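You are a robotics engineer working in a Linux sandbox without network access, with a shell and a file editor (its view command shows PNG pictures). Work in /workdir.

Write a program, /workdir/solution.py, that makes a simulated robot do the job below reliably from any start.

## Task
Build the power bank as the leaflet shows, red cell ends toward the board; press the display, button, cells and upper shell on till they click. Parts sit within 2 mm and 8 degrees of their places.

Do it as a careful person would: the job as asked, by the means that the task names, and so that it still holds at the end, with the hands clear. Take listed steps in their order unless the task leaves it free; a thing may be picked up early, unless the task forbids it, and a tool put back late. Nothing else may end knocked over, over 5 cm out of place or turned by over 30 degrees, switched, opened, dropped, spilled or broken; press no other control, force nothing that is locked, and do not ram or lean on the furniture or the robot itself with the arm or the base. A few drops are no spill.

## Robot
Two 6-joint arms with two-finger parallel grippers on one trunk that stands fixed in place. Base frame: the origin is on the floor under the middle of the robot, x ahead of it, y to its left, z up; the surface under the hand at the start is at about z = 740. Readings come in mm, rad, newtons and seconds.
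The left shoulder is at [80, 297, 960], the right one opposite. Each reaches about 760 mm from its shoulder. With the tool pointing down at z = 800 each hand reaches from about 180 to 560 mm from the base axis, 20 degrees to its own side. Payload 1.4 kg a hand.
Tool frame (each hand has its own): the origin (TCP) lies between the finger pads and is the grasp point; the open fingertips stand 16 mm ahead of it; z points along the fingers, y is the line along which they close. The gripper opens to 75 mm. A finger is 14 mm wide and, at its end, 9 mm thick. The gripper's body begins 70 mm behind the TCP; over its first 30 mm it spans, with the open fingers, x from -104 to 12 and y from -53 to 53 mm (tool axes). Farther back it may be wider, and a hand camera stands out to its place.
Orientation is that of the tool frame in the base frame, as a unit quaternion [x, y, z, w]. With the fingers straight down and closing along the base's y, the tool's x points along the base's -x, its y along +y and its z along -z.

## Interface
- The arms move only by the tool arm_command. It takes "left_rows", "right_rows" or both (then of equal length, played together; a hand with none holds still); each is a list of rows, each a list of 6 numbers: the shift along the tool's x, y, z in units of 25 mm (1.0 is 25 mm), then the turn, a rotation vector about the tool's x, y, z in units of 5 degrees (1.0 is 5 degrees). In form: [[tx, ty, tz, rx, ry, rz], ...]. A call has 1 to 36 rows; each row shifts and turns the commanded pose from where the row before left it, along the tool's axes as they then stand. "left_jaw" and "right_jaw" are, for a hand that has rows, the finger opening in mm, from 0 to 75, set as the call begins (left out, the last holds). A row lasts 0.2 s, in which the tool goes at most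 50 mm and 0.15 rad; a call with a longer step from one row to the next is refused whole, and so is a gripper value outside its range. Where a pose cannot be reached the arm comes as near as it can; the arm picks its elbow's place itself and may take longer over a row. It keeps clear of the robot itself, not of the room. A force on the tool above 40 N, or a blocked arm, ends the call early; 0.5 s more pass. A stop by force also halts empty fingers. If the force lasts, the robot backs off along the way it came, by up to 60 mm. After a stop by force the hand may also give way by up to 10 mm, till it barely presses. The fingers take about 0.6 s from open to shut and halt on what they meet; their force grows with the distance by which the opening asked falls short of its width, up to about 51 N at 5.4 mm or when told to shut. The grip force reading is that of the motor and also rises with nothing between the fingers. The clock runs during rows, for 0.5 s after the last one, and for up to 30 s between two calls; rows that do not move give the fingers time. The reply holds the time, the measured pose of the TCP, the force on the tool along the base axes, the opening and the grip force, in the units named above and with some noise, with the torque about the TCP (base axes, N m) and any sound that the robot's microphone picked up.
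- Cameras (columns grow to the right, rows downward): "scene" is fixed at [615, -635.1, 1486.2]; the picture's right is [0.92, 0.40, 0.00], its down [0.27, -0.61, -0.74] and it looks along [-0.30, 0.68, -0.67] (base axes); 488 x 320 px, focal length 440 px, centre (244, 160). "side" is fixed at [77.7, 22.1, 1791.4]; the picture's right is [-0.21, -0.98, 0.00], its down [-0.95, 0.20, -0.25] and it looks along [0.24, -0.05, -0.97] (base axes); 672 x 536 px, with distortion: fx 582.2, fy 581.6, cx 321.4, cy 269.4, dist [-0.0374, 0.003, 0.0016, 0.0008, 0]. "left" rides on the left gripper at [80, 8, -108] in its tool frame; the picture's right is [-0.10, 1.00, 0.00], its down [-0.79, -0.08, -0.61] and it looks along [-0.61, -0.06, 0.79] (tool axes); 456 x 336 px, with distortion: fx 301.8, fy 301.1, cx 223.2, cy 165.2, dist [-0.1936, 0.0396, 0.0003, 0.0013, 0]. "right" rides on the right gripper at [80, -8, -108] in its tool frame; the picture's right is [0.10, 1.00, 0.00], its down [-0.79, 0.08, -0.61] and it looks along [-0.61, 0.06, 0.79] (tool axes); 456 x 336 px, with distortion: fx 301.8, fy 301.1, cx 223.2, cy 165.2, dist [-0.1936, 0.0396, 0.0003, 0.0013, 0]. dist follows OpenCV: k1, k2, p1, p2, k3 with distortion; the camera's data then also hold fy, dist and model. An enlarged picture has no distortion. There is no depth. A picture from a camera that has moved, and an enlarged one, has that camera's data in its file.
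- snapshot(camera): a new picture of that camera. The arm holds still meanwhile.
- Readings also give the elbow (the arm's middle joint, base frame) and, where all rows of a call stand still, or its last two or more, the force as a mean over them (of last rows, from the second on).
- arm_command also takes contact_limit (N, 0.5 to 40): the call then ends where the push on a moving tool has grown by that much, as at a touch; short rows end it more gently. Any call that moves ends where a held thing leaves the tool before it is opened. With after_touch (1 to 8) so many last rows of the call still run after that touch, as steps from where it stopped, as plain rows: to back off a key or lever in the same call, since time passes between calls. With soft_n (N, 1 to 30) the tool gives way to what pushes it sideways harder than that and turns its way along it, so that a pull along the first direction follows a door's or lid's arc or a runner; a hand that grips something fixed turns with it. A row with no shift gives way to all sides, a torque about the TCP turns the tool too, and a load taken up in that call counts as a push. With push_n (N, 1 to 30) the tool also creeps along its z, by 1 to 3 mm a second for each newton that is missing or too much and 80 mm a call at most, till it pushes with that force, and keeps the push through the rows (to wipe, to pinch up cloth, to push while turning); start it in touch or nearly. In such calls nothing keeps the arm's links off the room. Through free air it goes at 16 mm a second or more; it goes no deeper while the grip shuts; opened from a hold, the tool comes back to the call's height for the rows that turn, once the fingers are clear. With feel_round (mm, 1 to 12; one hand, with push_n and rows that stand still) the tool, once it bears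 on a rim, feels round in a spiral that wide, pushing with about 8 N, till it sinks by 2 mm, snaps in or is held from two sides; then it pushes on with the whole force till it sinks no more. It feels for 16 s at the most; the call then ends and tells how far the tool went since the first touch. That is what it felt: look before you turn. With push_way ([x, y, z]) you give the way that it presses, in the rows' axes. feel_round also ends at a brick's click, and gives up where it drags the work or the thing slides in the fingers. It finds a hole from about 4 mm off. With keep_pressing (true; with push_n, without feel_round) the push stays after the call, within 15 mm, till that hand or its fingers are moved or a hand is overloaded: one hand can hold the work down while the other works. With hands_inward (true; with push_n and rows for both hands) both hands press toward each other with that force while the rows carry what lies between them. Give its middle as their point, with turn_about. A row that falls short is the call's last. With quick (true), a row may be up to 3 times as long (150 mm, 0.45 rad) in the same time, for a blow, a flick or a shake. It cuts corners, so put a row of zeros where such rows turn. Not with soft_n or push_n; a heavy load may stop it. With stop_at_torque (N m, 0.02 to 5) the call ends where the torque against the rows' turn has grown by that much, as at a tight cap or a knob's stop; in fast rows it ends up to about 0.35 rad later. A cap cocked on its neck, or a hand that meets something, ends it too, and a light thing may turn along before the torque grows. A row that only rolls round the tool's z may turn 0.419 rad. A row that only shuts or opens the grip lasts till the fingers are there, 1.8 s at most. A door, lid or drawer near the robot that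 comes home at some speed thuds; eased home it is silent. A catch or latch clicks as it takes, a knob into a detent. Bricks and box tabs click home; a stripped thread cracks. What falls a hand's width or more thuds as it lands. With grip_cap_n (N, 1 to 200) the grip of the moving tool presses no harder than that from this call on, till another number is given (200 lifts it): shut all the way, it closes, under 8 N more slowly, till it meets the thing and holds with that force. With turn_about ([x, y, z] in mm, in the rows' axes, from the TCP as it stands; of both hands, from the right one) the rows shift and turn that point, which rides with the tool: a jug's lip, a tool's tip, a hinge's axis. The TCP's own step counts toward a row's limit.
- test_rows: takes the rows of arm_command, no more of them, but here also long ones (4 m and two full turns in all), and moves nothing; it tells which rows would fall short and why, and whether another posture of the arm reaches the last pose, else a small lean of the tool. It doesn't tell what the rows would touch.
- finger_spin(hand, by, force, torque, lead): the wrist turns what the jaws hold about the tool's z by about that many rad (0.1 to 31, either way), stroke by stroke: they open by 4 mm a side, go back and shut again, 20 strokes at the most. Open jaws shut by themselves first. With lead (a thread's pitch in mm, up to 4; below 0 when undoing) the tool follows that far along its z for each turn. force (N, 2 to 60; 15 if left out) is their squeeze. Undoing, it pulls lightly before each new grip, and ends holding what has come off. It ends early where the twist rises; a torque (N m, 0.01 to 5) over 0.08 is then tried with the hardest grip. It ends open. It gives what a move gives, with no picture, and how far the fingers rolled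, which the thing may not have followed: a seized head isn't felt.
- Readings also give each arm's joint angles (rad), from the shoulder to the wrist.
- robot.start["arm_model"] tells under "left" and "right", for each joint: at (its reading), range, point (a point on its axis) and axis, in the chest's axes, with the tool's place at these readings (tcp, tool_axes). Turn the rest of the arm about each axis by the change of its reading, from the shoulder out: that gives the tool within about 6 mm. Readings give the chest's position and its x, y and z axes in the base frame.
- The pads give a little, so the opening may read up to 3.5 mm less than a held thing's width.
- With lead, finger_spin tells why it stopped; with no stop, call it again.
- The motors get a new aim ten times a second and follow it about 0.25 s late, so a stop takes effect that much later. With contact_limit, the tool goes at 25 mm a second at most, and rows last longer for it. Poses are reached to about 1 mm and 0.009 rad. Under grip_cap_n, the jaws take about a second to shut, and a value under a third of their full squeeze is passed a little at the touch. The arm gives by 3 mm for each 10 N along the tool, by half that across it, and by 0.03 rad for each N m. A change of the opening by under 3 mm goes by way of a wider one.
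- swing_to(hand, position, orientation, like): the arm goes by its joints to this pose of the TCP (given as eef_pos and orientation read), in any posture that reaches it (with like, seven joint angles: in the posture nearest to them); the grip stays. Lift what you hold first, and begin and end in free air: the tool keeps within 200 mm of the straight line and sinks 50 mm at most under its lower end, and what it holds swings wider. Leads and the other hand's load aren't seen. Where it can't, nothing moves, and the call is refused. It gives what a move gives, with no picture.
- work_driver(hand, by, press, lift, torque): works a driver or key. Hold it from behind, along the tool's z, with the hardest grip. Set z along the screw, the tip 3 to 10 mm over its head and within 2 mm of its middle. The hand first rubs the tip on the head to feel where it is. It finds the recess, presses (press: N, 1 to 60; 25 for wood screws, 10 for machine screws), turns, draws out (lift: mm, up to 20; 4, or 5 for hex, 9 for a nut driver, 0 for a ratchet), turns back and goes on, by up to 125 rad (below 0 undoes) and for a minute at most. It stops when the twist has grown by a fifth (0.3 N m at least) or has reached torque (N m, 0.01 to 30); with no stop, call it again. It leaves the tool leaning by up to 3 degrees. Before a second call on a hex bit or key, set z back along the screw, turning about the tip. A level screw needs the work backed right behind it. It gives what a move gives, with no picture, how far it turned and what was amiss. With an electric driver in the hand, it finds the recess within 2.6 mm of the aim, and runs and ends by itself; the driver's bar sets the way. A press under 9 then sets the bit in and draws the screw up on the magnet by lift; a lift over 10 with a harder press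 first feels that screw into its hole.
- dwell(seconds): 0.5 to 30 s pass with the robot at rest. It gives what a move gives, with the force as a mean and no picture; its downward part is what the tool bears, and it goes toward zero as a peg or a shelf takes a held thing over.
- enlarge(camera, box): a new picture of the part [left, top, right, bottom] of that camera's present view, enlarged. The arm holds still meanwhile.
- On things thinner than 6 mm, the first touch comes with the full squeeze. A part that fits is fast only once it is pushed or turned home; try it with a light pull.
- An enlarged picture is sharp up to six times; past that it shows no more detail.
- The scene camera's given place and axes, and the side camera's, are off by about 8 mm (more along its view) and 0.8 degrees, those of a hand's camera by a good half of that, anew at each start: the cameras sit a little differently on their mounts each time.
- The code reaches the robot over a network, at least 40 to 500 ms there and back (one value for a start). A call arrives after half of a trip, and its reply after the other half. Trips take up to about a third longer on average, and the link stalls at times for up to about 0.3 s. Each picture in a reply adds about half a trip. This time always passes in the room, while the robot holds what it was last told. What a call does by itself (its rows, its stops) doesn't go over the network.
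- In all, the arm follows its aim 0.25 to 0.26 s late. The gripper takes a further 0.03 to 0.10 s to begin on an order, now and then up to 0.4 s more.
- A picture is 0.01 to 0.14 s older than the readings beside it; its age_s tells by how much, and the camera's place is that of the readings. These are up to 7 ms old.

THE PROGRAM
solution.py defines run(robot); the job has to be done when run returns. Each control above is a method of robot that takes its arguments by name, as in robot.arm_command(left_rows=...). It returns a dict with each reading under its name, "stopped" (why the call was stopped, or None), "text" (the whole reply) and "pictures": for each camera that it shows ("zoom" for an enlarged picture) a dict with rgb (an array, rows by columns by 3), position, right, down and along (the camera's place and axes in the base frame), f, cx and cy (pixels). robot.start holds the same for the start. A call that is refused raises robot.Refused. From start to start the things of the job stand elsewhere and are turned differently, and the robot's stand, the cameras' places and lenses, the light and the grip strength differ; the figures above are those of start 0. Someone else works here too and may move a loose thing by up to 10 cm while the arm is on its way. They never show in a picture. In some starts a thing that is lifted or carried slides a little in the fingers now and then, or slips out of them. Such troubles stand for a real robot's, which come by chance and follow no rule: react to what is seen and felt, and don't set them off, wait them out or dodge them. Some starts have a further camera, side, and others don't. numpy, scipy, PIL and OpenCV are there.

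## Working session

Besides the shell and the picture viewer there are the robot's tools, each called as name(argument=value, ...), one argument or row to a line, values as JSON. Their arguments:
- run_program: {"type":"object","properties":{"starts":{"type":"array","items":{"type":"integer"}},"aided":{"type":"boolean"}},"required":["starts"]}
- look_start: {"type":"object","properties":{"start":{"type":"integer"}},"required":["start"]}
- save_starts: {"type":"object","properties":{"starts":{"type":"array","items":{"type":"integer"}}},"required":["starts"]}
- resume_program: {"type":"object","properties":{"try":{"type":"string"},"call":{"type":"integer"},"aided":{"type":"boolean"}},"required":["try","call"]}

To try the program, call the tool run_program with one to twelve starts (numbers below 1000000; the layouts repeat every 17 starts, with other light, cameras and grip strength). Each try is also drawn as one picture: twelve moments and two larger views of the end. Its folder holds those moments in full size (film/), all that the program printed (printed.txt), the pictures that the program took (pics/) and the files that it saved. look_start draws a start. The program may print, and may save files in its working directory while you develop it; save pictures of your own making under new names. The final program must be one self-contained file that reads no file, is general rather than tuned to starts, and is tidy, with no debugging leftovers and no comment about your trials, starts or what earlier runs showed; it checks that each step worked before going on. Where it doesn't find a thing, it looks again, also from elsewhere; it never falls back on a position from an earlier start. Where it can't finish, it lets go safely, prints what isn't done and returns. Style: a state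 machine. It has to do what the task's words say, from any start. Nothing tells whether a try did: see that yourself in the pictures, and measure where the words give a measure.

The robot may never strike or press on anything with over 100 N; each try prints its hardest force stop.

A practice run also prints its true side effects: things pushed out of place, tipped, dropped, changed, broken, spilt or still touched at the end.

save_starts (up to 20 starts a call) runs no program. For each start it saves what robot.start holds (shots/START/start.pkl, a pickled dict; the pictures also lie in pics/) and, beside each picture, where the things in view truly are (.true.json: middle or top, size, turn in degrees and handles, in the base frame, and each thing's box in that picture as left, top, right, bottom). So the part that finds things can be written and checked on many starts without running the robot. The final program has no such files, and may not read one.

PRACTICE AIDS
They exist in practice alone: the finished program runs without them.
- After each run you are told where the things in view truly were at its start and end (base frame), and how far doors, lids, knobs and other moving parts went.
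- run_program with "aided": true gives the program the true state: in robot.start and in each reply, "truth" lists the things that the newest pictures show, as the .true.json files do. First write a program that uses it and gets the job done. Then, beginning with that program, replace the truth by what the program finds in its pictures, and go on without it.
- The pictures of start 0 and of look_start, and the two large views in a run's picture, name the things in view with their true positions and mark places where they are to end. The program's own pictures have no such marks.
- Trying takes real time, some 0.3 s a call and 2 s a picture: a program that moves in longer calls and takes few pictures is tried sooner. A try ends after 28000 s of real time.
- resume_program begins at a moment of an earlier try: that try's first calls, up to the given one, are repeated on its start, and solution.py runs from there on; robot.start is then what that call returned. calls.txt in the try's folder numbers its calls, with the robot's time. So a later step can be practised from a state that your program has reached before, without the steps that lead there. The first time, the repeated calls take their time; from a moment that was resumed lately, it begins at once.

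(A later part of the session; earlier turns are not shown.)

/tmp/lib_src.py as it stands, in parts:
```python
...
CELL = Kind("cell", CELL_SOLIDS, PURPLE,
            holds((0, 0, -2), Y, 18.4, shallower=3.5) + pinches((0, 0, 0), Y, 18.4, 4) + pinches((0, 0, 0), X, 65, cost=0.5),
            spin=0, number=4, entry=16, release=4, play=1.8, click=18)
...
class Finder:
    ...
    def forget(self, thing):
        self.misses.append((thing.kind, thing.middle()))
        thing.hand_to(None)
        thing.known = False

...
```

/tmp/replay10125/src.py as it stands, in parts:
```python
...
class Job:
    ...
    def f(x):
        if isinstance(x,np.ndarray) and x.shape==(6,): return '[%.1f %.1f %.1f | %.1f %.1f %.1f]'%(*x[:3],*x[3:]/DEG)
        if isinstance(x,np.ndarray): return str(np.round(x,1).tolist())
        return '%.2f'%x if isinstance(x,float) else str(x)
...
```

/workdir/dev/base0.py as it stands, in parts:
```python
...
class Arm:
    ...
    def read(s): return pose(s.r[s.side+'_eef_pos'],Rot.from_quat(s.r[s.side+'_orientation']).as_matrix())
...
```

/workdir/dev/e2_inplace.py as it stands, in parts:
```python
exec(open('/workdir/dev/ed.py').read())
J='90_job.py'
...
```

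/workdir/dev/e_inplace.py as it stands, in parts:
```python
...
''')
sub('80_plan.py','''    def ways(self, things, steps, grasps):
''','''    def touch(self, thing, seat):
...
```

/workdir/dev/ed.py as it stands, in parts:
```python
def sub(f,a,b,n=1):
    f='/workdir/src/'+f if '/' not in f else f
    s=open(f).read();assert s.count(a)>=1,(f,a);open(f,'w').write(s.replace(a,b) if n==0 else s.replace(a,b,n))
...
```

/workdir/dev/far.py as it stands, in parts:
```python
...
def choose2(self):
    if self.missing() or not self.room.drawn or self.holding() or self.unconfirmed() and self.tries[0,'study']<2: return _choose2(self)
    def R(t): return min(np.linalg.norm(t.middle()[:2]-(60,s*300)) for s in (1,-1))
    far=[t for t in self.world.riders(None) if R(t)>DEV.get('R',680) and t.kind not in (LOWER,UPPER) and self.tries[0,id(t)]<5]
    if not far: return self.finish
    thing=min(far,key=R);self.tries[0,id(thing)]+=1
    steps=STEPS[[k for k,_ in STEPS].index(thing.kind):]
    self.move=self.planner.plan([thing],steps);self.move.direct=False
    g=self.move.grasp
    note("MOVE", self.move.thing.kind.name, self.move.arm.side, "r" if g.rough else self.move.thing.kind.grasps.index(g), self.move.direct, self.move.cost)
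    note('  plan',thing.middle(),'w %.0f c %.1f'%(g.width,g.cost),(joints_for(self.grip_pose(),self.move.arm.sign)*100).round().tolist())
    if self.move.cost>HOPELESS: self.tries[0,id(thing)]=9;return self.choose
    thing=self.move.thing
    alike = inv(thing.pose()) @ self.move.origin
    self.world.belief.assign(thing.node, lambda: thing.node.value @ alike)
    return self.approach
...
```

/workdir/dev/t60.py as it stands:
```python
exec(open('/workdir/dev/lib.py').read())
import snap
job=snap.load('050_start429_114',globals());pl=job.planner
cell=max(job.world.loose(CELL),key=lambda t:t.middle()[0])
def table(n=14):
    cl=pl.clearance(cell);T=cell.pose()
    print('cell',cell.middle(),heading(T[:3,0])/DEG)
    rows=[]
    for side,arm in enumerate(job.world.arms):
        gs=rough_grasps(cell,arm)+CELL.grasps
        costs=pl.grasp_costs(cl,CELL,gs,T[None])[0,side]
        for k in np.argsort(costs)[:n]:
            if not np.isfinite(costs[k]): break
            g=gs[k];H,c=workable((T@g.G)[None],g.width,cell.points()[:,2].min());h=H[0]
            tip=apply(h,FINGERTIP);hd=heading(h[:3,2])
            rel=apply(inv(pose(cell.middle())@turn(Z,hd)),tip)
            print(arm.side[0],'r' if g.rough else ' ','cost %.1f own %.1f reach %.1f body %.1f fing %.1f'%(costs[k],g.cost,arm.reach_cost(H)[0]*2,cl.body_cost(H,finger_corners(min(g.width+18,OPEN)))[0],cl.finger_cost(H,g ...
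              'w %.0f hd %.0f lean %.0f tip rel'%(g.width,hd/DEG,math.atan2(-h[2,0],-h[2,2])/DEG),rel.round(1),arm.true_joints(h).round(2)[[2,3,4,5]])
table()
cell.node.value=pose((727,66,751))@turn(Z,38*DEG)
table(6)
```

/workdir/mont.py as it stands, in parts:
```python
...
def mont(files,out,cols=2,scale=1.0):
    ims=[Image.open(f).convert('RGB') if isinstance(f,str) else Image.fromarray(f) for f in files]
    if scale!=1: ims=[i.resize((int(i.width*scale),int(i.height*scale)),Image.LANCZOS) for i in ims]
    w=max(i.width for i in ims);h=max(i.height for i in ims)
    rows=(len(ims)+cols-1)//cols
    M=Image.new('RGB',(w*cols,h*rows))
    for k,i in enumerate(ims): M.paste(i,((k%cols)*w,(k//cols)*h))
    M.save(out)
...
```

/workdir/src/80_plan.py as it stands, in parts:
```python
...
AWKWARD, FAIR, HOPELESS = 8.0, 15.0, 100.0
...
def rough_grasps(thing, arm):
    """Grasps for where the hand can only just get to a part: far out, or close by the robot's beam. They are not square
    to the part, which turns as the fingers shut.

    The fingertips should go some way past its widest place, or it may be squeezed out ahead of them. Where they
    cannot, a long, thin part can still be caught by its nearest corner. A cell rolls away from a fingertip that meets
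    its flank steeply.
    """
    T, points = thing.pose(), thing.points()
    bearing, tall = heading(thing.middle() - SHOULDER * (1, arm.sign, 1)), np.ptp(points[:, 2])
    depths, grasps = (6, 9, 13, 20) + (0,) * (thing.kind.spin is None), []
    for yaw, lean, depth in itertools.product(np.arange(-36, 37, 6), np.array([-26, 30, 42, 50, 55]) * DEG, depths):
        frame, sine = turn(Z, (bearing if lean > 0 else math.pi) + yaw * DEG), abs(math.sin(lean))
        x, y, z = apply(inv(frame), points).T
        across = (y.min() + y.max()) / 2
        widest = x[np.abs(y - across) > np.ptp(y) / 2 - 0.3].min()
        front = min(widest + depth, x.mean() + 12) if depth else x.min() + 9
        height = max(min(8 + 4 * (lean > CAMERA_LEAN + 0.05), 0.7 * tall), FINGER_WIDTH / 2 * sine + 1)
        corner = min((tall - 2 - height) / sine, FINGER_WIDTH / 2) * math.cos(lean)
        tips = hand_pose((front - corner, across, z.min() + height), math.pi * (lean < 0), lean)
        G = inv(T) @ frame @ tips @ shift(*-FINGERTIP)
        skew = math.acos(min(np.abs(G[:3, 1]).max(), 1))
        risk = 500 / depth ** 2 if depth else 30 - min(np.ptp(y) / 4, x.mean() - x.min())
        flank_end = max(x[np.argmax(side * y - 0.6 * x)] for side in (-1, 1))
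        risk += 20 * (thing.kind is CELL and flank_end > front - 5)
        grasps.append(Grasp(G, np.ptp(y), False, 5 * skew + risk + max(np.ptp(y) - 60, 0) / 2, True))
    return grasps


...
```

run_program(
  starts=[429,446,463,480,497,514,531,548],
)

```text
start 429: the program ran to its end; ended at 233 s after 165 calls; force stops 0; side effects: none; picture: runs/052_start429/film.png
truly, at the start (base frame, mm): white lower shell middle [429.0, 41.0, 747.0], turned -131.0 degrees; black contact bar middle [477.0, -11.0, 751.0], turned 106.0 degrees; yellow torch module middle [300.0, -179.0, 748.0], turned 48.0 degrees; green charger board middle [458.0, -85.0, 747.0], turned -76.0 degrees; blue charge display middle [649.0, -68.0, 747.0], turned 169.0 degrees; red button cap middle [360.0, -63.0, 748.0], turned 35.0 degrees; purple cell middle [503.0, 203.0, 749.0], turned 100.0 degrees; purple cell middle [700.0, 50.0, 752.0], turned 51.0 degrees; purple cell middle [588.0, -96.0, 752.0], turned -108.0 degrees; purple cell middle [273.0, -24.0, 749.0], turned 87.0 degrees; grey upper shell middle [657.0, 209.0, 748.0], turned 147.0 degrees; red banana plug middle [168.0, -369.0, 745.0], turned -135.0 degrees; red banana plug middle [213.0, -324.0, 745.0], turned -135.0 degrees; wiring chart middle [292.0, -731.0, 873.0], turned -135.0 degrees; red test lead middle [113.0, -269.0, 743.0]
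truly, at the end (base frame, mm): white lower shell middle [429.0, 41.0, 747.0], turned -131.0 degrees; black contact bar middle [477.0, -11.0, 751.0], turned 106.0 degrees; yellow torch module middle [300.0, -179.0, 748.0], turned 48.0 degrees; green charger board middle [458.0, -85.0, 747.0], turned -76.0 degrees; blue charge display middle [649.0, -68.0, 747.0], turned 169.0 degrees; red button cap middle [360.0, -63.0, 748.0], turned 35.0 degrees; purple cell middle [503.0, 203.0, 749.0], turned 100.0 degrees; purple cell middle [330.0, 67.0, 749.0], turned 61.0 degrees; purple cell middle [588.0, -96.0, 752.0], turned -108.0 degrees; purple cell middle [273.0, -24.0, 749.0], turned 87.0 degrees; grey upper shell middle [657.0, 209.0, 748.0], turned 147.0 degrees; red banana plug middle [213.0, -324.0, 745.0], turned -135.0 degrees; red banana plug middle [168.0, -369.0, 745.0], turned -135.0 degrees
Not done, as None. Still to be fitted: torch, contact bar, board, display, button, cell, cell, cell, cell, upper shell.

start 446: the program ran to its end; ended at 178 s after 135 calls; force stops 0; side effects: none; picture: runs/052_start446/film.png
truly, at the start (base frame, mm): white lower shell middle [429.0, 41.0, 747.0], turned -131.0 degrees; black contact bar middle [477.0, -11.0, 751.0], turned 106.0 degrees; yellow torch module middle [300.0, -179.0, 748.0], turned 48.0 degrees; green charger board middle [458.0, -85.0, 747.0], turned -76.0 degrees; blue charge display middle [649.0, -68.0, 747.0], turned 169.0 degrees; red button cap middle [360.0, -63.0, 748.0], turned 35.0 degrees; purple cell middle [503.0, 203.0, 749.0], turned 100.0 degrees; purple cell middle [700.0, 50.0, 752.0], turned 51.0 degrees; purple cell middle [588.0, -96.0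, 752.0], turned -108.0 degrees; purple cell middle [273.0, -24.0, 749.0], turned 87.0 degrees; grey upper shell middle [657.0, 209.0, 748.0], turned 147.0 degrees; red banana plug middle [213.0, -324.0, 745.0], turned -135.0 degrees; red test lead middle [113.0, -269.0, 743.0]; red banana plug middle [168.0, -369.0, 745.0], turned -135.0 degrees
truly, at the end (base frame, mm): white lower shell middle [429.0, 41.0, 747.0], turned -131.0 degrees; black contact bar middle [477.0, -11.0, 751.0], turned 106.0 degrees; yellow torch module middle [300.0, -179.0, 748.0], turned 48.0 degrees; green charger board middle [458.0, -85.0, 747.0], turned -76.0 degrees; blue charge display middle [649.0, -68.0, 747.0], turned 169.0 degrees; red button cap middle [360.0, -63.0, 748.0], turned 35.0 degrees; purple cell middle [503.0, 203.0, 749.0], turned 100.0 degrees; purple cell middle [391.0, 119.0, 749.0], turned 31.0 degrees; purple cell middle [588.0, -96.0, 752.0], turned -108.0 degrees; purple cell middle [273.0, -24.0, 749.0], turned 87.0 degrees; grey upper shell middle [657.0, 209.0, 748.0], turned 147.0 degrees; red banana plug middle [213.0, -324.0, 745.0], turned -135.0 degrees
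Not done, as None. Still to be fitted: torch, contact bar, board, display, button, cell, cell, cell, cell, upper shell.

start 463: the program ran to its end; ended at 164 s after 147 calls; force stops 0; side effects: none; picture: runs/052_start463/film.png
truly, at the start (base frame, mm): white lower shell middle [429.0, 41.0, 747.0], turned -131.0 degrees; black contact bar middle [477.0, -11.0, 751.0], turned 106.0 degrees; yellow torch module middle [300.0, -179.0, 748.0], turned 48.0 degrees; green charger board middle [458.0, -85.0, 747.0], turned -76.0 degrees; blue charge display middle [649.0, -68.0, 747.0], turned 169.0 degrees; red button cap middle [360.0, -63.0, 748.0], turned 35.0 degrees; purple cell middle [503.0, 203.0, 749.0], turned 100.0 degrees; purple cell middle [700.0, 50.0, 752.0], turned 52.0 degrees; purple cell middle [589.0, -96.0, 752.0], turned -108.0 degrees; purple cell middle [273.0, -24.0, 749.0], turned 87.0 degrees; grey upper shell middle [657.0, 209.0, 748.0], turned 147.0 degrees; red banana plug middle [213.0, -323.0, 745.0], turned -135.0 degrees; red test lead middle [113.0, -269.0, 743.0]; red banana plug middle [168.0, -369.0, 745.0], turned -135.0 degrees; leaflet middle [721.0, -208.0, 873.0], turned -129.0 degrees
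truly, at the end (base frame, mm): white lower shell middle [429.0, 41.0, 747.0], turned -131.0 degrees; black contact bar middle [477.0, -11.0, 751.0], turned 106.0 degrees; yellow torch module middle [300.0, -179.0, 748.0], turned 48.0 degrees; green charger board middle [458.0, -85.0, 747.0], turned -76.0 degrees; blue charge display middle [649.0, -68.0, 747.0], turned 169.0 degrees; red button cap middle [360.0, -63.0, 748.0], turned 35.0 degrees; purple cell middle [503.0, 203.0, 749.0], turned 100.0 degrees; purple cell middle [381.0, 108.0, 749.0], turned 31.0 degrees; purple cell middle [589.0, -96.0, 752.0], turned -108.0 degrees; purple cell middle [273.0, -24.0, 749.0], turned 87.0 degrees; grey upper shell middle [657.0, 209.0, 748.0], turned 147.0 degrees; red banana plug middle [213.0, -323.0, 745.0], turned -135.0 degrees; red banana plug middle [168.0, -369.0, 745.0], turned -135.0 degrees
Not done, as None. Still to be fitted: torch, contact bar, board, display, button, cell, cell, cell, cell, upper shell.

start 480: the program ran to its end; ended at 168 s after 144 calls; force stops 0; side effects: none; picture: runs/052_start480/film.png
truly, at the start (base frame, mm): white lower shell middle [429.0, 41.0, 747.0], turned -131.0 degrees; black contact bar middle [477.0, -11.0, 751.0], turned 106.0 degrees; yellow torch module middle [300.0, -179.0, 748.0], turned 48.0 degrees; green charger board middle [458.0, -85.0, 747.0], turned -76.0 degrees; blue charge display middle [649.0, -68.0, 747.0], turned 169.0 degrees; red button cap middle [360.0, -63.0, 748.0], turned 35.0 degrees; purple cell middle [503.0, 203.0, 749.0], turned 100.0 degrees; purple cell middle [700.0, 50.0, 752.0], turned 51.0 degrees; purple cell middle [588.0, -96.0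, 752.0], turned -108.0 degrees; purple cell middle [273.0, -24.0, 749.0], turned 87.0 degrees; grey upper shell middle [657.0, 209.0, 748.0], turned 147.0 degrees; red banana plug middle [213.0, -324.0, 745.0], turned -135.0 degrees; red test lead middle [113.0, -269.0, 743.0]; red banana plug middle [168.0, -369.0, 745.0], turned -135.0 degrees; leaflet middle [721.0, -208.0, 873.0], turned -129.0 degrees
truly, at the end (base frame, mm): white lower shell middle [429.0, 41.0, 747.0], turned -131.0 degrees; black contact bar middle [477.0, -11.0, 751.0], turned 106.0 degrees; yellow torch module middle [300.0, -179.0, 748.0], turned 48.0 degrees; green charger board middle [458.0, -85.0, 747.0], turned -76.0 degrees; blue charge display middle [649.0, -68.0, 747.0], turned 169.0 degrees; red button cap middle [360.0, -63.0, 748.0], turned 35.0 degrees; purple cell middle [503.0, 203.0, 749.0], turned 100.0 degrees; purple cell middle [416.0, 154.0, 749.0], turned 30.0 degrees; purple cell middle [588.0, -96.0, 752.0], turned -108.0 degrees; purple cell middle [273.0, -24.0, 749.0], turned 87.0 degrees; grey upper shell middle [657.0, 209.0, 748.0], turned 147.0 degrees; red banana plug middle [213.0, -324.0, 745.0], turned -135.0 degrees
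Not done, as None. Still to be fitted: torch, contact bar, board, display, button, cell, cell, cell, cell, upper shell.

start 497: the program ran to its end; ended at 176 s after 146 calls; force stops 0; side effects: none; picture: runs/052_start497/film.png
truly, at the start (base frame, mm): white lower shell middle [429.0, 41.0, 747.0], turned -131.0 degrees; black contact bar middle [477.0, -11.0, 751.0], turned 106.0 degrees; yellow torch module middle [300.0, -179.0, 748.0], turned 48.0 degrees; green charger board middle [458.0, -85.0, 747.0], turned -76.0 degrees; blue charge display middle [649.0, -68.0, 747.0], turned 169.0 degrees; red button cap middle [360.0, -63.0, 748.0], turned 35.0 degrees; purple cell middle [503.0, 203.0, 749.0], turned 100.0 degrees; purple cell middle [700.0, 50.0, 752.0], turned 52.0 degrees; purple cell middle [589.0, -96.0, 752.0], turned -108.0 degrees; purple cell middle [273.0, -24.0, 749.0], turned 87.0 degrees; grey upper shell middle [657.0, 209.0, 748.0], turned 147.0 degrees; red banana plug middle [213.0, -323.0, 745.0], turned -135.0 degrees; red test lead middle [113.0, -269.0, 743.0]; red banana plug middle [168.0, -369.0, 745.0], turned -135.0 degrees; leaflet middle [721.0, -208.0, 873.0], turned -129.0 degrees
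truly, at the end (base frame, mm): white lower shell middle [429.0, 41.0, 747.0], turned -131.0 degrees; black contact bar middle [477.0, -11.0, 751.0], turned 106.0 degrees; yellow torch module middle [300.0, -179.0, 748.0], turned 48.0 degrees; green charger board middle [458.0, -85.0, 747.0], turned -76.0 degrees; blue charge display middle [649.0, -68.0, 747.0], turned 169.0 degrees; red button cap middle [360.0, -63.0, 748.0], turned 35.0 degrees; purple cell middle [503.0, 203.0, 749.0], turned 100.0 degrees; purple cell middle [382.0, 113.0, 749.0], turned 30.0 degrees; purple cell middle [589.0, -96.0, 752.0], turned -108.0 degrees; purple cell middle [273.0, -24.0, 749.0], turned 87.0 degrees; grey upper shell middle [657.0, 209.0, 748.0], turned 147.0 degrees; red banana plug middle [213.0, -323.0, 745.0], turned -135.0 degrees; red banana plug middle [168.0, -369.0, 745.0], turned -135.0 degrees
Not done, as None. Still to be fitted: torch, contact bar, board, display, button, cell, cell, cell, cell, upper shell.

start 514: the program ran to its end; ended at 86 s after 106 calls; force stops 0; side effects: none; picture: runs/052_start514/film.png
truly, at the start (base frame, mm): white lower shell middle [429.0, 41.0, 747.0], turned -131.0 degrees; black contact bar middle [477.0, -11.0, 751.0], turned 106.0 degrees; yellow torch module middle [300.0, -179.0, 748.0], turned 48.0 degrees; green charger board middle [458.0, -85.0, 747.0], turned -76.0 degrees; blue charge display middle [649.0, -68.0, 747.0], turned 169.0 degrees; red button cap middle [360.0, -63.0, 748.0], turned 35.0 degrees; purple cell middle [503.0, 203.0, 749.0], turned 100.0 degrees; purple cell middle [700.0, 50.0, 752.0], turned 51.0 degrees; purple cell middle [588.0, -96.0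, 752.0], turned -108.0 degrees; purple cell middle [273.0, -24.0, 749.0], turned 87.0 degrees; grey upper shell middle [657.0, 209.0, 748.0], turned 147.0 degrees; red banana plug middle [213.0, -324.0, 745.0], turned -135.0 degrees; red test lead middle [113.0, -269.0, 743.0]; red banana plug middle [168.0, -369.0, 745.0], turned -135.0 degrees; leaflet middle [721.0, -208.0, 873.0], turned -129.0 degrees
truly, at the end (base frame, mm): white lower shell middle [429.0, 41.0, 747.0], turned -131.0 degrees; black contact bar middle [477.0, -11.0, 751.0], turned 106.0 degrees; yellow torch module middle [300.0, -179.0, 748.0], turned 48.0 degrees; green charger board middle [458.0, -85.0, 747.0], turned -76.0 degrees; blue charge display middle [649.0, -68.0, 747.0], turned 169.0 degrees; red button cap middle [360.0, -63.0, 748.0], turned 35.0 degrees; purple cell middle [503.0, 203.0, 749.0], turned 100.0 degrees; purple cell middle [700.0, 50.0, 752.0], turned 51.0 degrees; purple cell middle [588.0, -96.0, 752.0], turned -108.0 degrees; purple cell middle [273.0, -24.0, 749.0], turned 87.0 degrees; grey upper shell middle [657.0, 209.0, 748.0], turned 147.0 degrees; red banana plug middle [213.0, -324.0, 745.0], turned -135.0 degrees
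Not done, as None. Still to be fitted: torch, contact bar, board, display, button, cell, cell, cell, cell, upper shell.

start 531: the program ran to its end; ended at 173 s after 133 calls; force stops 0; side effects: none; picture: runs/052_start531/film.png
truly, at the start (base frame, mm): white lower shell middle [429.0, 41.0, 747.0], turned -131.0 degrees; black contact bar middle [477.0, -11.0, 751.0], turned 106.0 degrees; yellow torch module middle [300.0, -179.0, 748.0], turned 48.0 degrees; green charger board middle [458.0, -85.0, 747.0], turned -76.0 degrees; blue charge display middle [649.0, -68.0, 747.0], turned 169.0 degrees; red button cap middle [360.0, -63.0, 748.0], turned 35.0 degrees; purple cell middle [503.0, 203.0, 749.0], turned 100.0 degrees; purple cell middle [700.0, 50.0, 752.0], turned 51.0 degrees; purple cell middle [588.0, -96.0, 752.0], turned -108.0 degrees; purple cell middle [273.0, -24.0, 749.0], turned 87.0 degrees; grey upper shell middle [657.0, 209.0, 748.0], turned 147.0 degrees; red banana plug middle [213.0, -324.0, 745.0], turned -135.0 degrees; red test lead middle [113.0, -269.0, 743.0]; red banana plug middle [168.0, -369.0, 745.0], turned -135.0 degrees; leaflet middle [721.0, -208.0, 873.0], turned -129.0 degrees
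truly, at the end (base frame, mm): white lower shell middle [429.0, 41.0, 747.0], turned -131.0 degrees; black contact bar middle [477.0, -11.0, 751.0], turned 106.0 degrees; yellow torch module middle [300.0, -179.0, 748.0], turned 48.0 degrees; green charger board middle [458.0, -85.0, 747.0], turned -76.0 degrees; blue charge display middle [649.0, -68.0, 747.0], turned 169.0 degrees; red button cap middle [360.0, -63.0, 748.0], turned 35.0 degrees; purple cell middle [503.0, 203.0, 749.0], turned 100.0 degrees; purple cell middle [385.0, 118.0, 749.0], turned 30.0 degrees; purple cell middle [588.0, -96.0, 752.0], turned -108.0 degrees; purple cell middle [273.0, -24.0, 749.0], turned 87.0 degrees; grey upper shell middle [657.0, 209.0, 748.0], turned 147.0 degrees; red banana plug middle [213.0, -324.0, 745.0], turned -135.0 degrees; red banana plug middle [168.0, -369.0, 745.0], turned -135.0 degrees
Not done, as None. Still to be fitted: torch, contact bar, board, display, button, cell, cell, cell, cell, upper shell.

start 548: the program ran to its end; ended at 187 s after 123 calls; force stops 0; side effects: none; picture: runs/052_start548/film.png
truly, at the start (base frame, mm): white lower shell middle [429.0, 41.0, 747.0], turned -131.0 degrees; black contact bar middle [477.0, -11.0, 751.0], turned 106.0 degrees; yellow torch module middle [300.0, -179.0, 748.0], turned 48.0 degrees; green charger board middle [458.0, -85.0, 747.0], turned -76.0 degrees; blue charge display middle [649.0, -68.0, 747.0], turned 169.0 degrees; red button cap middle [360.0, -63.0, 748.0], turned 35.0 degrees; purple cell middle [503.0, 203.0, 749.0], turned 100.0 degrees; purple cell middle [700.0, 50.0, 752.0], turned 51.0 degrees; purple cell middle [588.0, -96.0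, 752.0], turned -108.0 degrees; purple cell middle [273.0, -24.0, 749.0], turned 87.0 degrees; grey upper shell middle [657.0, 209.0, 748.0], turned 147.0 degrees; red banana plug middle [213.0, -324.0, 745.0], turned -135.0 degrees; red test lead middle [113.0, -269.0, 743.0]; red banana plug middle [168.0, -369.0, 745.0], turned -135.0 degrees; leaflet middle [721.0, -208.0, 873.0], turned -129.0 degrees
truly, at the end (base frame, mm): white lower shell middle [429.0, 41.0, 747.0], turned -131.0 degrees; black contact bar middle [477.0, -11.0, 751.0], turned 106.0 degrees; yellow torch module middle [300.0, -179.0, 748.0], turned 48.0 degrees; green charger board middle [458.0, -85.0, 747.0], turned -76.0 degrees; blue charge display middle [649.0, -68.0, 747.0], turned 169.0 degrees; red button cap middle [360.0, -63.0, 748.0], turned 35.0 degrees; purple cell middle [503.0, 203.0, 749.0], turned 100.0 degrees; purple cell middle [700.0, 50.0, 752.0], turned 51.0 degrees; purple cell middle [588.0, -96.0, 752.0], turned -108.0 degrees; purple cell middle [273.0, -24.0, 749.0], turned 87.0 degrees; grey upper shell middle [657.0, 209.0, 748.0], turned 147.0 degrees; red banana plug middle [213.0, -324.0, 745.0], turned -135.0 degrees; red banana plug middle [168.0, -369.0, 745.0], turned -135.0 degrees
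Not done, as None. Still to be fitted: torch, contact bar, board, display, button, cell, cell, cell, cell, upper shell.
```

```bash
cd /workdir; for s in 429 446 463 480 497 514 531 548; do echo == $s; grep "MOVE\|plan\|at grip\|width\|TIP\|REFUS\|REPLY\|left offsets\|right offsets" runs/052_start$s/notes.txt | cut -c1-130 | awk '!/TIP/ || !t++'; done
```

```text
== 429
113 MOVE cell left r False 63.39
113   plan [704.6, 54.4, 750.9] w 67 c 11.1 [-36.0, 131.0, 87.0, 2.0, -0.0, -0.0]
126 at grip [-9.5 -0.8 3.9 | -0.6 -4.5 0.0]
126 width 74.90
130 MOVE cell right r False 73.96
130   plan [706.7, 51.4, 750.6] w 35 c 15.3 [47.0, 146.0, 55.0, 18.0, -11.0, -8.0]
144 at grip [2.7 -0.9 3.5 | 0.0 -0.2 0.1]
146 width 17.60
149   TIP [-24.4, 0.1, -2.6]
165 left offsets [12.0, 7.0, -3.0, -87.0, 31.0, -20.0] sag [-0.4, 12.1, 21.8, -1.8] stand [-20.1, 5.5, 5.6]
165 right offsets [-1.0, 4.0, -3.0, -7.0, 18.0, -31.0] sag [8.0, -8.8, 20.9, -4.3] stand [-0.9, 4.7, 2.8]
== 446
101 MOVE cell right r False 53.44
101   plan [695.7, 42.7, 750.7] w 40 c 8.1 [49.0, 137.0, 75.0, 8.0, 0.0, 0.0]
112 at grip [0.8 -3.2 -1.1 | 0.5 0.0 0.2]
114 width 17.90
117   TIP [-27.6, 0.0, 0.8]
135 left offsets [-10.0, -1.0, -25.0, -56.0, 22.0, -41.0] sag [-5.3, 6.0, 9.9, -0.8] stand [-21.6, 5.0, -3.1]
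135 right offsets [-8.0, -8.0, -23.0, 16.0, 17.0, -30.0] sag [7.2, 15.2, 11.7, -6.3] stand [-10.4, 4.7, -5.3]
== 463
113 MOVE cell right r False 65.71
113   plan [699.5, 46.7, 750.9] w 35 c 15.3 [47.0, 138.0, 72.0, 10.0, -11.0, -8.0]
125 at grip [3.6 1.9 -0.3 | 0.2 0.2 0.2]
127 width 17.60
130   TIP [-28.7, 0.0, -2.1]
147 left offsets [-7.0, 4.0, -16.0, -72.0, 23.0, -34.0] sag [-5.3, 7.7, 13.4, 5.3] stand [-21.2, 7.1, 1.0]
147 right offsets [-6.0, -5.0, -15.0, 7.0, 18.0, -34.0] sag [8.8, 9.2, 14.0, -3.9] stand [-7.0, 5.1, -1.6]
== 480
105 MOVE cell right r False 52.93
105   plan [693.0, 44.8, 750.8] w 40 c 8.0 [50.0, 136.0, 77.0, 7.0, -0.0, -0.0]
119 at grip [0.0 1.3 0.4 | -0.1 -0.3 0.1]
121 width 17.40
124   TIP [-25.4, -0.3, 1.8]
144 left offsets [-10.0, -1.0, -32.0, -47.0, 22.0, -36.0] sag [-4.5, 13.7, 8.8, -4.3] stand [-25.0, 6.9, -4.9]
144 right offsets [-4.0, -8.0, -30.0, 20.0, 16.0, -36.0] sag [7.5, 19.0, 15.4, -5.2] stand [-12.8, 5.4, -6.6]
== 497
106 MOVE cell right r False 54.82
106   plan [699.8, 48.5, 750.8] w 35 c 7.6 [47.0, 141.0, 65.0, 14.0, -11.0, -8.0]
123 at grip [1.3 -0.2 -0.3 | -0.1 0.1 0.1]
125 width 17.00
128   TIP [-24.0, -0.0, 5.3]
146 left offsets [-3.0, -1.0, -21.0, -62.0, 26.0, -34.0] sag [-2.4, 2.1, 12.1, -1.4] stand [-20.5, 3.6, -2.3]
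146 right offsets [0.0, -7.0, -10.0, 5.0, 19.0, -30.0] sag [11.6, 2.0, 15.1, -2.5] stand [-4.2, 2.7, -1.4]
== 514
106 left offsets [-11.0, -6.0, -34.0, -41.0, 24.0, -31.0] sag [-0.5, 12.9, 4.5, -1.5] stand [-25.6, 9.9, -7.8]
106 right offsets [2.0, -1.0, -45.0, 29.0, 13.0, -31.0] sag [4.8, 10.4, 3.9, 1.2] stand [-15.4, 6.1, -8.6]
== 531
98 MOVE cell right r False 70.91
98   plan [702.5, 51.1, 750.8] w 36 c 15.3 [47.0, 142.0, 63.0, 14.0, -11.0, -8.0]
110 at grip [3.5 -0.2 0.5 | -0.1 0.2 0.1]
112 width 17.40
115   TIP [-28.3, -0.0, 0.0]
133 left offsets [5.0, 4.0, -19.0, -66.0, 22.0, -30.0] sag [-5.3, 7.8, 10.8, -6.5] stand [-21.2, 1.7, 0.5]
133 right offsets [3.0, -3.0, -12.0, 4.0, 23.0, -35.0] sag [9.2, -0.7, 19.9, -0.1] stand [-3.0, 3.2, -0.5]
== 548
108 MOVE cell left r False 60.09
108   plan [702.2, 53.5, 750.6] w 67 c 11.1 [-37.0, 130.0, 89.0, 1.0, 0.0, 0.0]
120 MOVE cell left 0 False inf
120   plan [712.4, 46.7, 751.5] w 18 c 0.0 [-31.0, 151.0, 24.0, 140.0, 2.0, -121.0]
123 left offsets [10.0, 13.0, -13.0, -80.0, 23.0, -17.0] sag [-5.3, 23.7, 23.5, -7.6] stand [-20.7, 1.7, 6.4]
123 right offsets [2.0, 3.0, -5.0, -10.0, 19.0, -29.0] sag [11.6, 6.9, -0.2, 1.6] stand [-4.5, 2.5, 4.3]
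```

```bash
cd /workdir && grep "THING cell" runs/052_start514/notes.txt runs/052_start548/notes.txt | cut -c1-120; awk '$1>=100' runs/052_start548/notes.txt | cut -c1-170; rm -f tmp/*; python3 - <<'E'
import glob
from mont import mont
fs=[f for f in sorted(glob.glob('runs/052_start548/m*_cel.jpg')) if int(f.split('/')[-1][1:4])>=108]
print(fs);mont(fs,'tmp/a.png',2,1.0)
E
python3 dev/snap.py 052_start548 120; grep -n "def confirm" -A32 src/65_search.py; grep -n "def forget" -A14 src/65_search.py
```

```text
runs/052_start514/notes.txt:96 THING cell [575.9, -94.6, 750.4] -107.97 [-0.0, -0.0, -1.0]
runs/052_start514/notes.txt:96 THING cell [492.9, 207.3, 749.1] 98.93 [-0.0, -0.0, -1.0]
runs/052_start514/notes.txt:96 THING cell [258.5, -18.4, 749.2] 86.80 [-0.0, -0.0, -1.0]
runs/052_start514/notes.txt:96 THING cell [689.5, 51.3, 751.3] 50.30 [-0.0, -0.0, -1.0]
runs/052_start548/notes.txt:101 THING cell [502.8, 207.0, 749.0] 99.79 [-0.0, -0.0, -1.0]
runs/052_start548/notes.txt:101 THING cell [270.5, -21.2, 749.1] 87.53 [-0.0, -0.0, -1.0]
runs/052_start548/notes.txt:101 THING cell [702.2, 54.1, 750.7] 51.21 [-0.0, -0.0, -1.0]
runs/052_start548/notes.txt:101 THING cell [591.2, -92.9, 749.5] -107.20 [-0.0, -0.0, -1.0]
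100   see cell 0.92 109 [1.1 -0.7 0.8 | 0.0 -0.8 -0.3]
101   see display 1.00 44 [0.5 0.2 0.2 | 0.1 -0.1 -0.3]
101 THING lower shell [427.8, 43.9, 747.6] -130.85 [-0.0, -0.0, -1.0]
101 THING upper shell [656.7, 213.9, 748.2] 147.83 [-0.0, -0.0, -1.0]
101 THING board [458.3, -83.1, 747.5] -75.24 [-0.0, -0.0, -1.0]
101 THING torch [299.4, -178.2, 748.5] 48.35 [-0.0, -0.0, -1.0]
101 THING cell [502.8, 207.0, 749.0] 99.79 [-0.0, -0.0, -1.0]
101 THING cell [270.5, -21.2, 749.1] 87.53 [-0.0, -0.0, -1.0]
101 THING cell [702.2, 54.1, 750.7] 51.21 [-0.0, -0.0, -1.0]
101 THING cell [591.2, -92.9, 749.5] -107.20 [-0.0, -0.0, -1.0]
101 THING display [650.5, -64.7, 746.4] 169.05 [-0.0, -0.0, -1.0]
101 THING contact bar [476.6, -8.6, 752.0] -74.04 [-0.0, -0.0, -1.0]
101 THING button [359.3, -60.7, 747.5] -8.27 [-0.0, -0.0, -1.0]
108   see lower shell 0.96 184 [3.0 2.6 4.3 | 0.4 -0.1 0.1]
108   rec lower shell True 0.96 0.96 185 0.99 [426.9, 43.8, 749.0] [-0.0, -0.0, -1.0]
108 MOVE cell left r False 60.09
108   plan [702.2, 53.5, 750.6] w 67 c 11.1 [-37.0, 130.0, 89.0, 1.0, 0.0, 0.0]
112   see cell 0.82 71 [-5.2 -5.8 3.9 | -0.5 1.0 -0.9]
112   rec cell True 0.86 0.84 72 1.00 [703.3, 50.5, 750.5] [-0.0, -0.0, -1.0]
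114   see cell 0.87 85 [-0.7 -4.8 1.0 | -0.1 -0.5 -0.6]
114 align 0 7.74 [6.9 4.2 -3.0 | 0.1 0.1 -0.1]
116   see cell 0.94 86 [-0.1 -4.4 -0.7 | -0.0 -0.1 -2.7]
116 align 1 5.68 [2.6 1.2 -4.9 | -0.2 0.2 -0.6]
118   see cell 0.93 88 [0.5 2.1 -5.0 | 0.1 0.1 -0.8]
118 align 2 3.24 [-0.1 0.4 -4.0 | -0.8 -0.1 -0.4]
120   see cell 0.76 73 [3.6 -11.0 4.1 | -0.0 -0.1 2.4]
120 align 3 11.51 [3.5 0.7 -11.8 | 1.5 -0.8 1.2]
120 MOVE cell left 0 False inf
120   plan [712.4, 46.7, 751.5] w 18 c 0.0 [-31.0, 151.0, 24.0, 140.0, 2.0, -121.0]
123 left offsets [10.0, 13.0, -13.0, -80.0, 23.0, -17.0] sag [-5.3, 23.7, 23.5, -7.6] stand [-20.7, 1.7, 6.4]
123 right offsets [2.0, 3.0, -5.0, -10.0, 19.0, -29.0] sag [11.6, 6.9, -0.2, 1.6] stand [-4.5, 2.5, 4.3]
123 real time 205.78
['runs/052_start548/m112_62_cel.jpg', 'runs/052_start548/m114_63_cel.jpg', 'runs/052_start548/m116_64_cel.jpg', 'runs/052_start548/m118_65_cel.jpg', 'runs/052_start548/m120_66_cel.jpg']
239:    def confirm(self, arm, thing):
240-        """Looks at a thing from near by; tells whether it lies as was thought, and else learns how it does."""
241-        shape, point = self.world.whole_shape(thing), np.r_[thing.middle()[:2], max(thing.points()[:, 2].min(), BENCH_TOP)]
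242-        picture = arm.picture(thing.points(), 14)
243-        seen = self.world.measure(arm, thing, picture, 10)
244-        match = self.match(arm, thing, picture, point)
245-        before = likeness(picture, thing.kind, shape, thing.pose(), self.world.scene(arm, thing))[0]
246-        if match.sure() and (not seen or match.likeness > before + 0.06 and match.in_view > 0.95):
247-            self.adopt(arm, thing, picture, match)
248-            return False
249-        if not seen:
250-            self.lose(arm, thing)
251-        agrees = np.abs(apply(match.fit.T, shape.corners) - apply(thing.pose(), shape.corners)).max() < 15
252-        thing.confirmed |= bool(seen and agrees and match.sure() and match.in_view > 0.9)
253-        return seen
254-
255-    def forget(self, thing):
256-        self.misses.append((thing.kind, thing.middle()))
257-        thing.hand_to(None)
258-        thing.known = False
259-
260-    def lose(self, arm, thing):
261-        """Notes that a thing is not where it was, and looks round for it."""
262-        self.leads.append((1.0, thing.kind, np.r_[thing.middle()[:2], BENCH_TOP]))
263-        self.forget(thing)
264-        self.spot(arm, arm.picture())
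265-
266-
255:    def forget(self, thing):
256-        self.misses.append((thing.kind, thing.middle()))
257-        thing.hand_to(None)
258-        thing.known = False
259-
260-    def lose(self, arm, thing):
261-        """Notes that a thing is not where it was, and looks round for it."""
262-        self.leads.append((1.0, thing.kind, np.r_[thing.middle()[:2], BENCH_TOP]))
263-        self.forget(thing)
264-        self.spot(arm, arm.picture())
265-
266-
```

View /workdir/tmp/a.png

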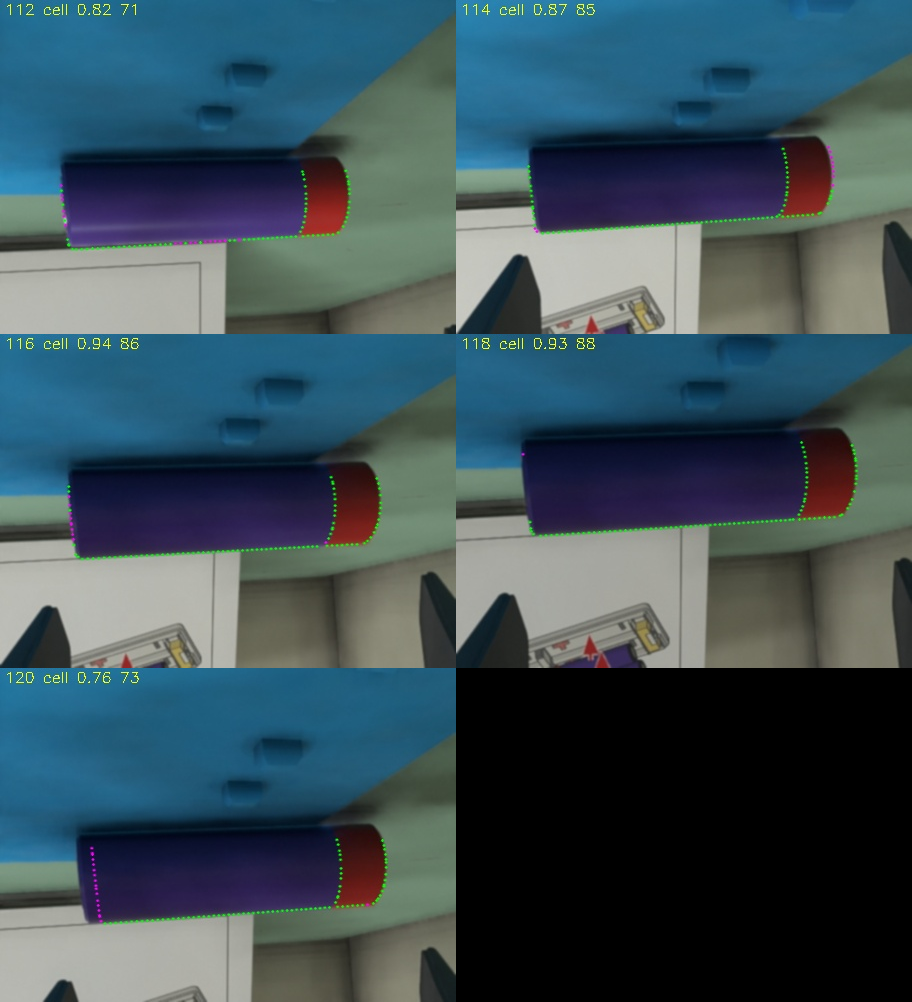

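```bash
cd /workdir && python3 - <<'E'
exec(open('dev/ed.py').read())
sub('80_plan.py','''A cell rolls away from a fingertip that meets
    its flank steeply.
''','''A cell that lies across the fingers may be driven
    away as it turns.
''')
sub('80_plan.py','''        flank_end = max(x[np.argmax(side * y - 0.6 * x)] for side in (-1, 1))
        risk += 20 * (thing.kind is CELL and flank_end > front - 5)
''','''        risk += 15 * (thing.kind is CELL and np.ptp(y) > 50)
''')
sub('/workdir/dev/far.py',"DEV.get('R',680)","DEV.get('R',668)")
sub('/workdir/dev/far.py',"if self.move.cost>HOPELESS: self.tries[0,id(thing)]=9;return self.choose","if self.move.cost>HOPELESS: self.finder.forget(thing);return self.survey")
E
python3 dev/t60.py | cut -c1-150 | sed -n '1,4p;13,15p'; python3 dev/build.py dev/hooks.py dev/far.py
```

```text
cell [703.13  52.83 750.8 ] 51.04950382434758
l r cost 54.8 own 26.1 reach 22.3 body 2.1 fing 0.0 w 65 hd -9 lean 54 tip rel [-4.   0.   2.3] [ 0.62  0.16 -0.2  -0.15]
l r cost 55.3 own 26.3 reach 23.1 body 1.6 fing 0.0 w 66 hd -15 lean 54 tip rel [-0.6  0.   2.3] [ 0.61  0.15 -0.1  -0.07]
l r cost 57.3 own 33.8 reach 17.5 body 1.6 fing 0.0 w 65 hd -9 lean 54 tip rel [-7.   0.   2.3] [ 0.68  0.13 -0.21 -0.15]
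r r cost 46.7 own 15.3 reach 24.9 body 2.3 fing 0.0 w 35 hd 35 lean 54 tip rel [-25.5   0.    2.3] [ 0.6   0.15 -0.11 -0.08]
r r cost 48.7 own 15.8 reach 26.5 body 2.3 fing 0.0 w 41 hd 29 lean 54 tip rel [-23.5   0.    2.3] [ 0.58  0.16 -0.01 -0.  ]
r r cost 121.5 own 14.8 reach 30.0 body 72.7 fing 0.0 w 29 hd 41 lean 54 tip rel [-27.2   0.    2.3] [ 0.55  0.19 -0.22 -0.16]
```

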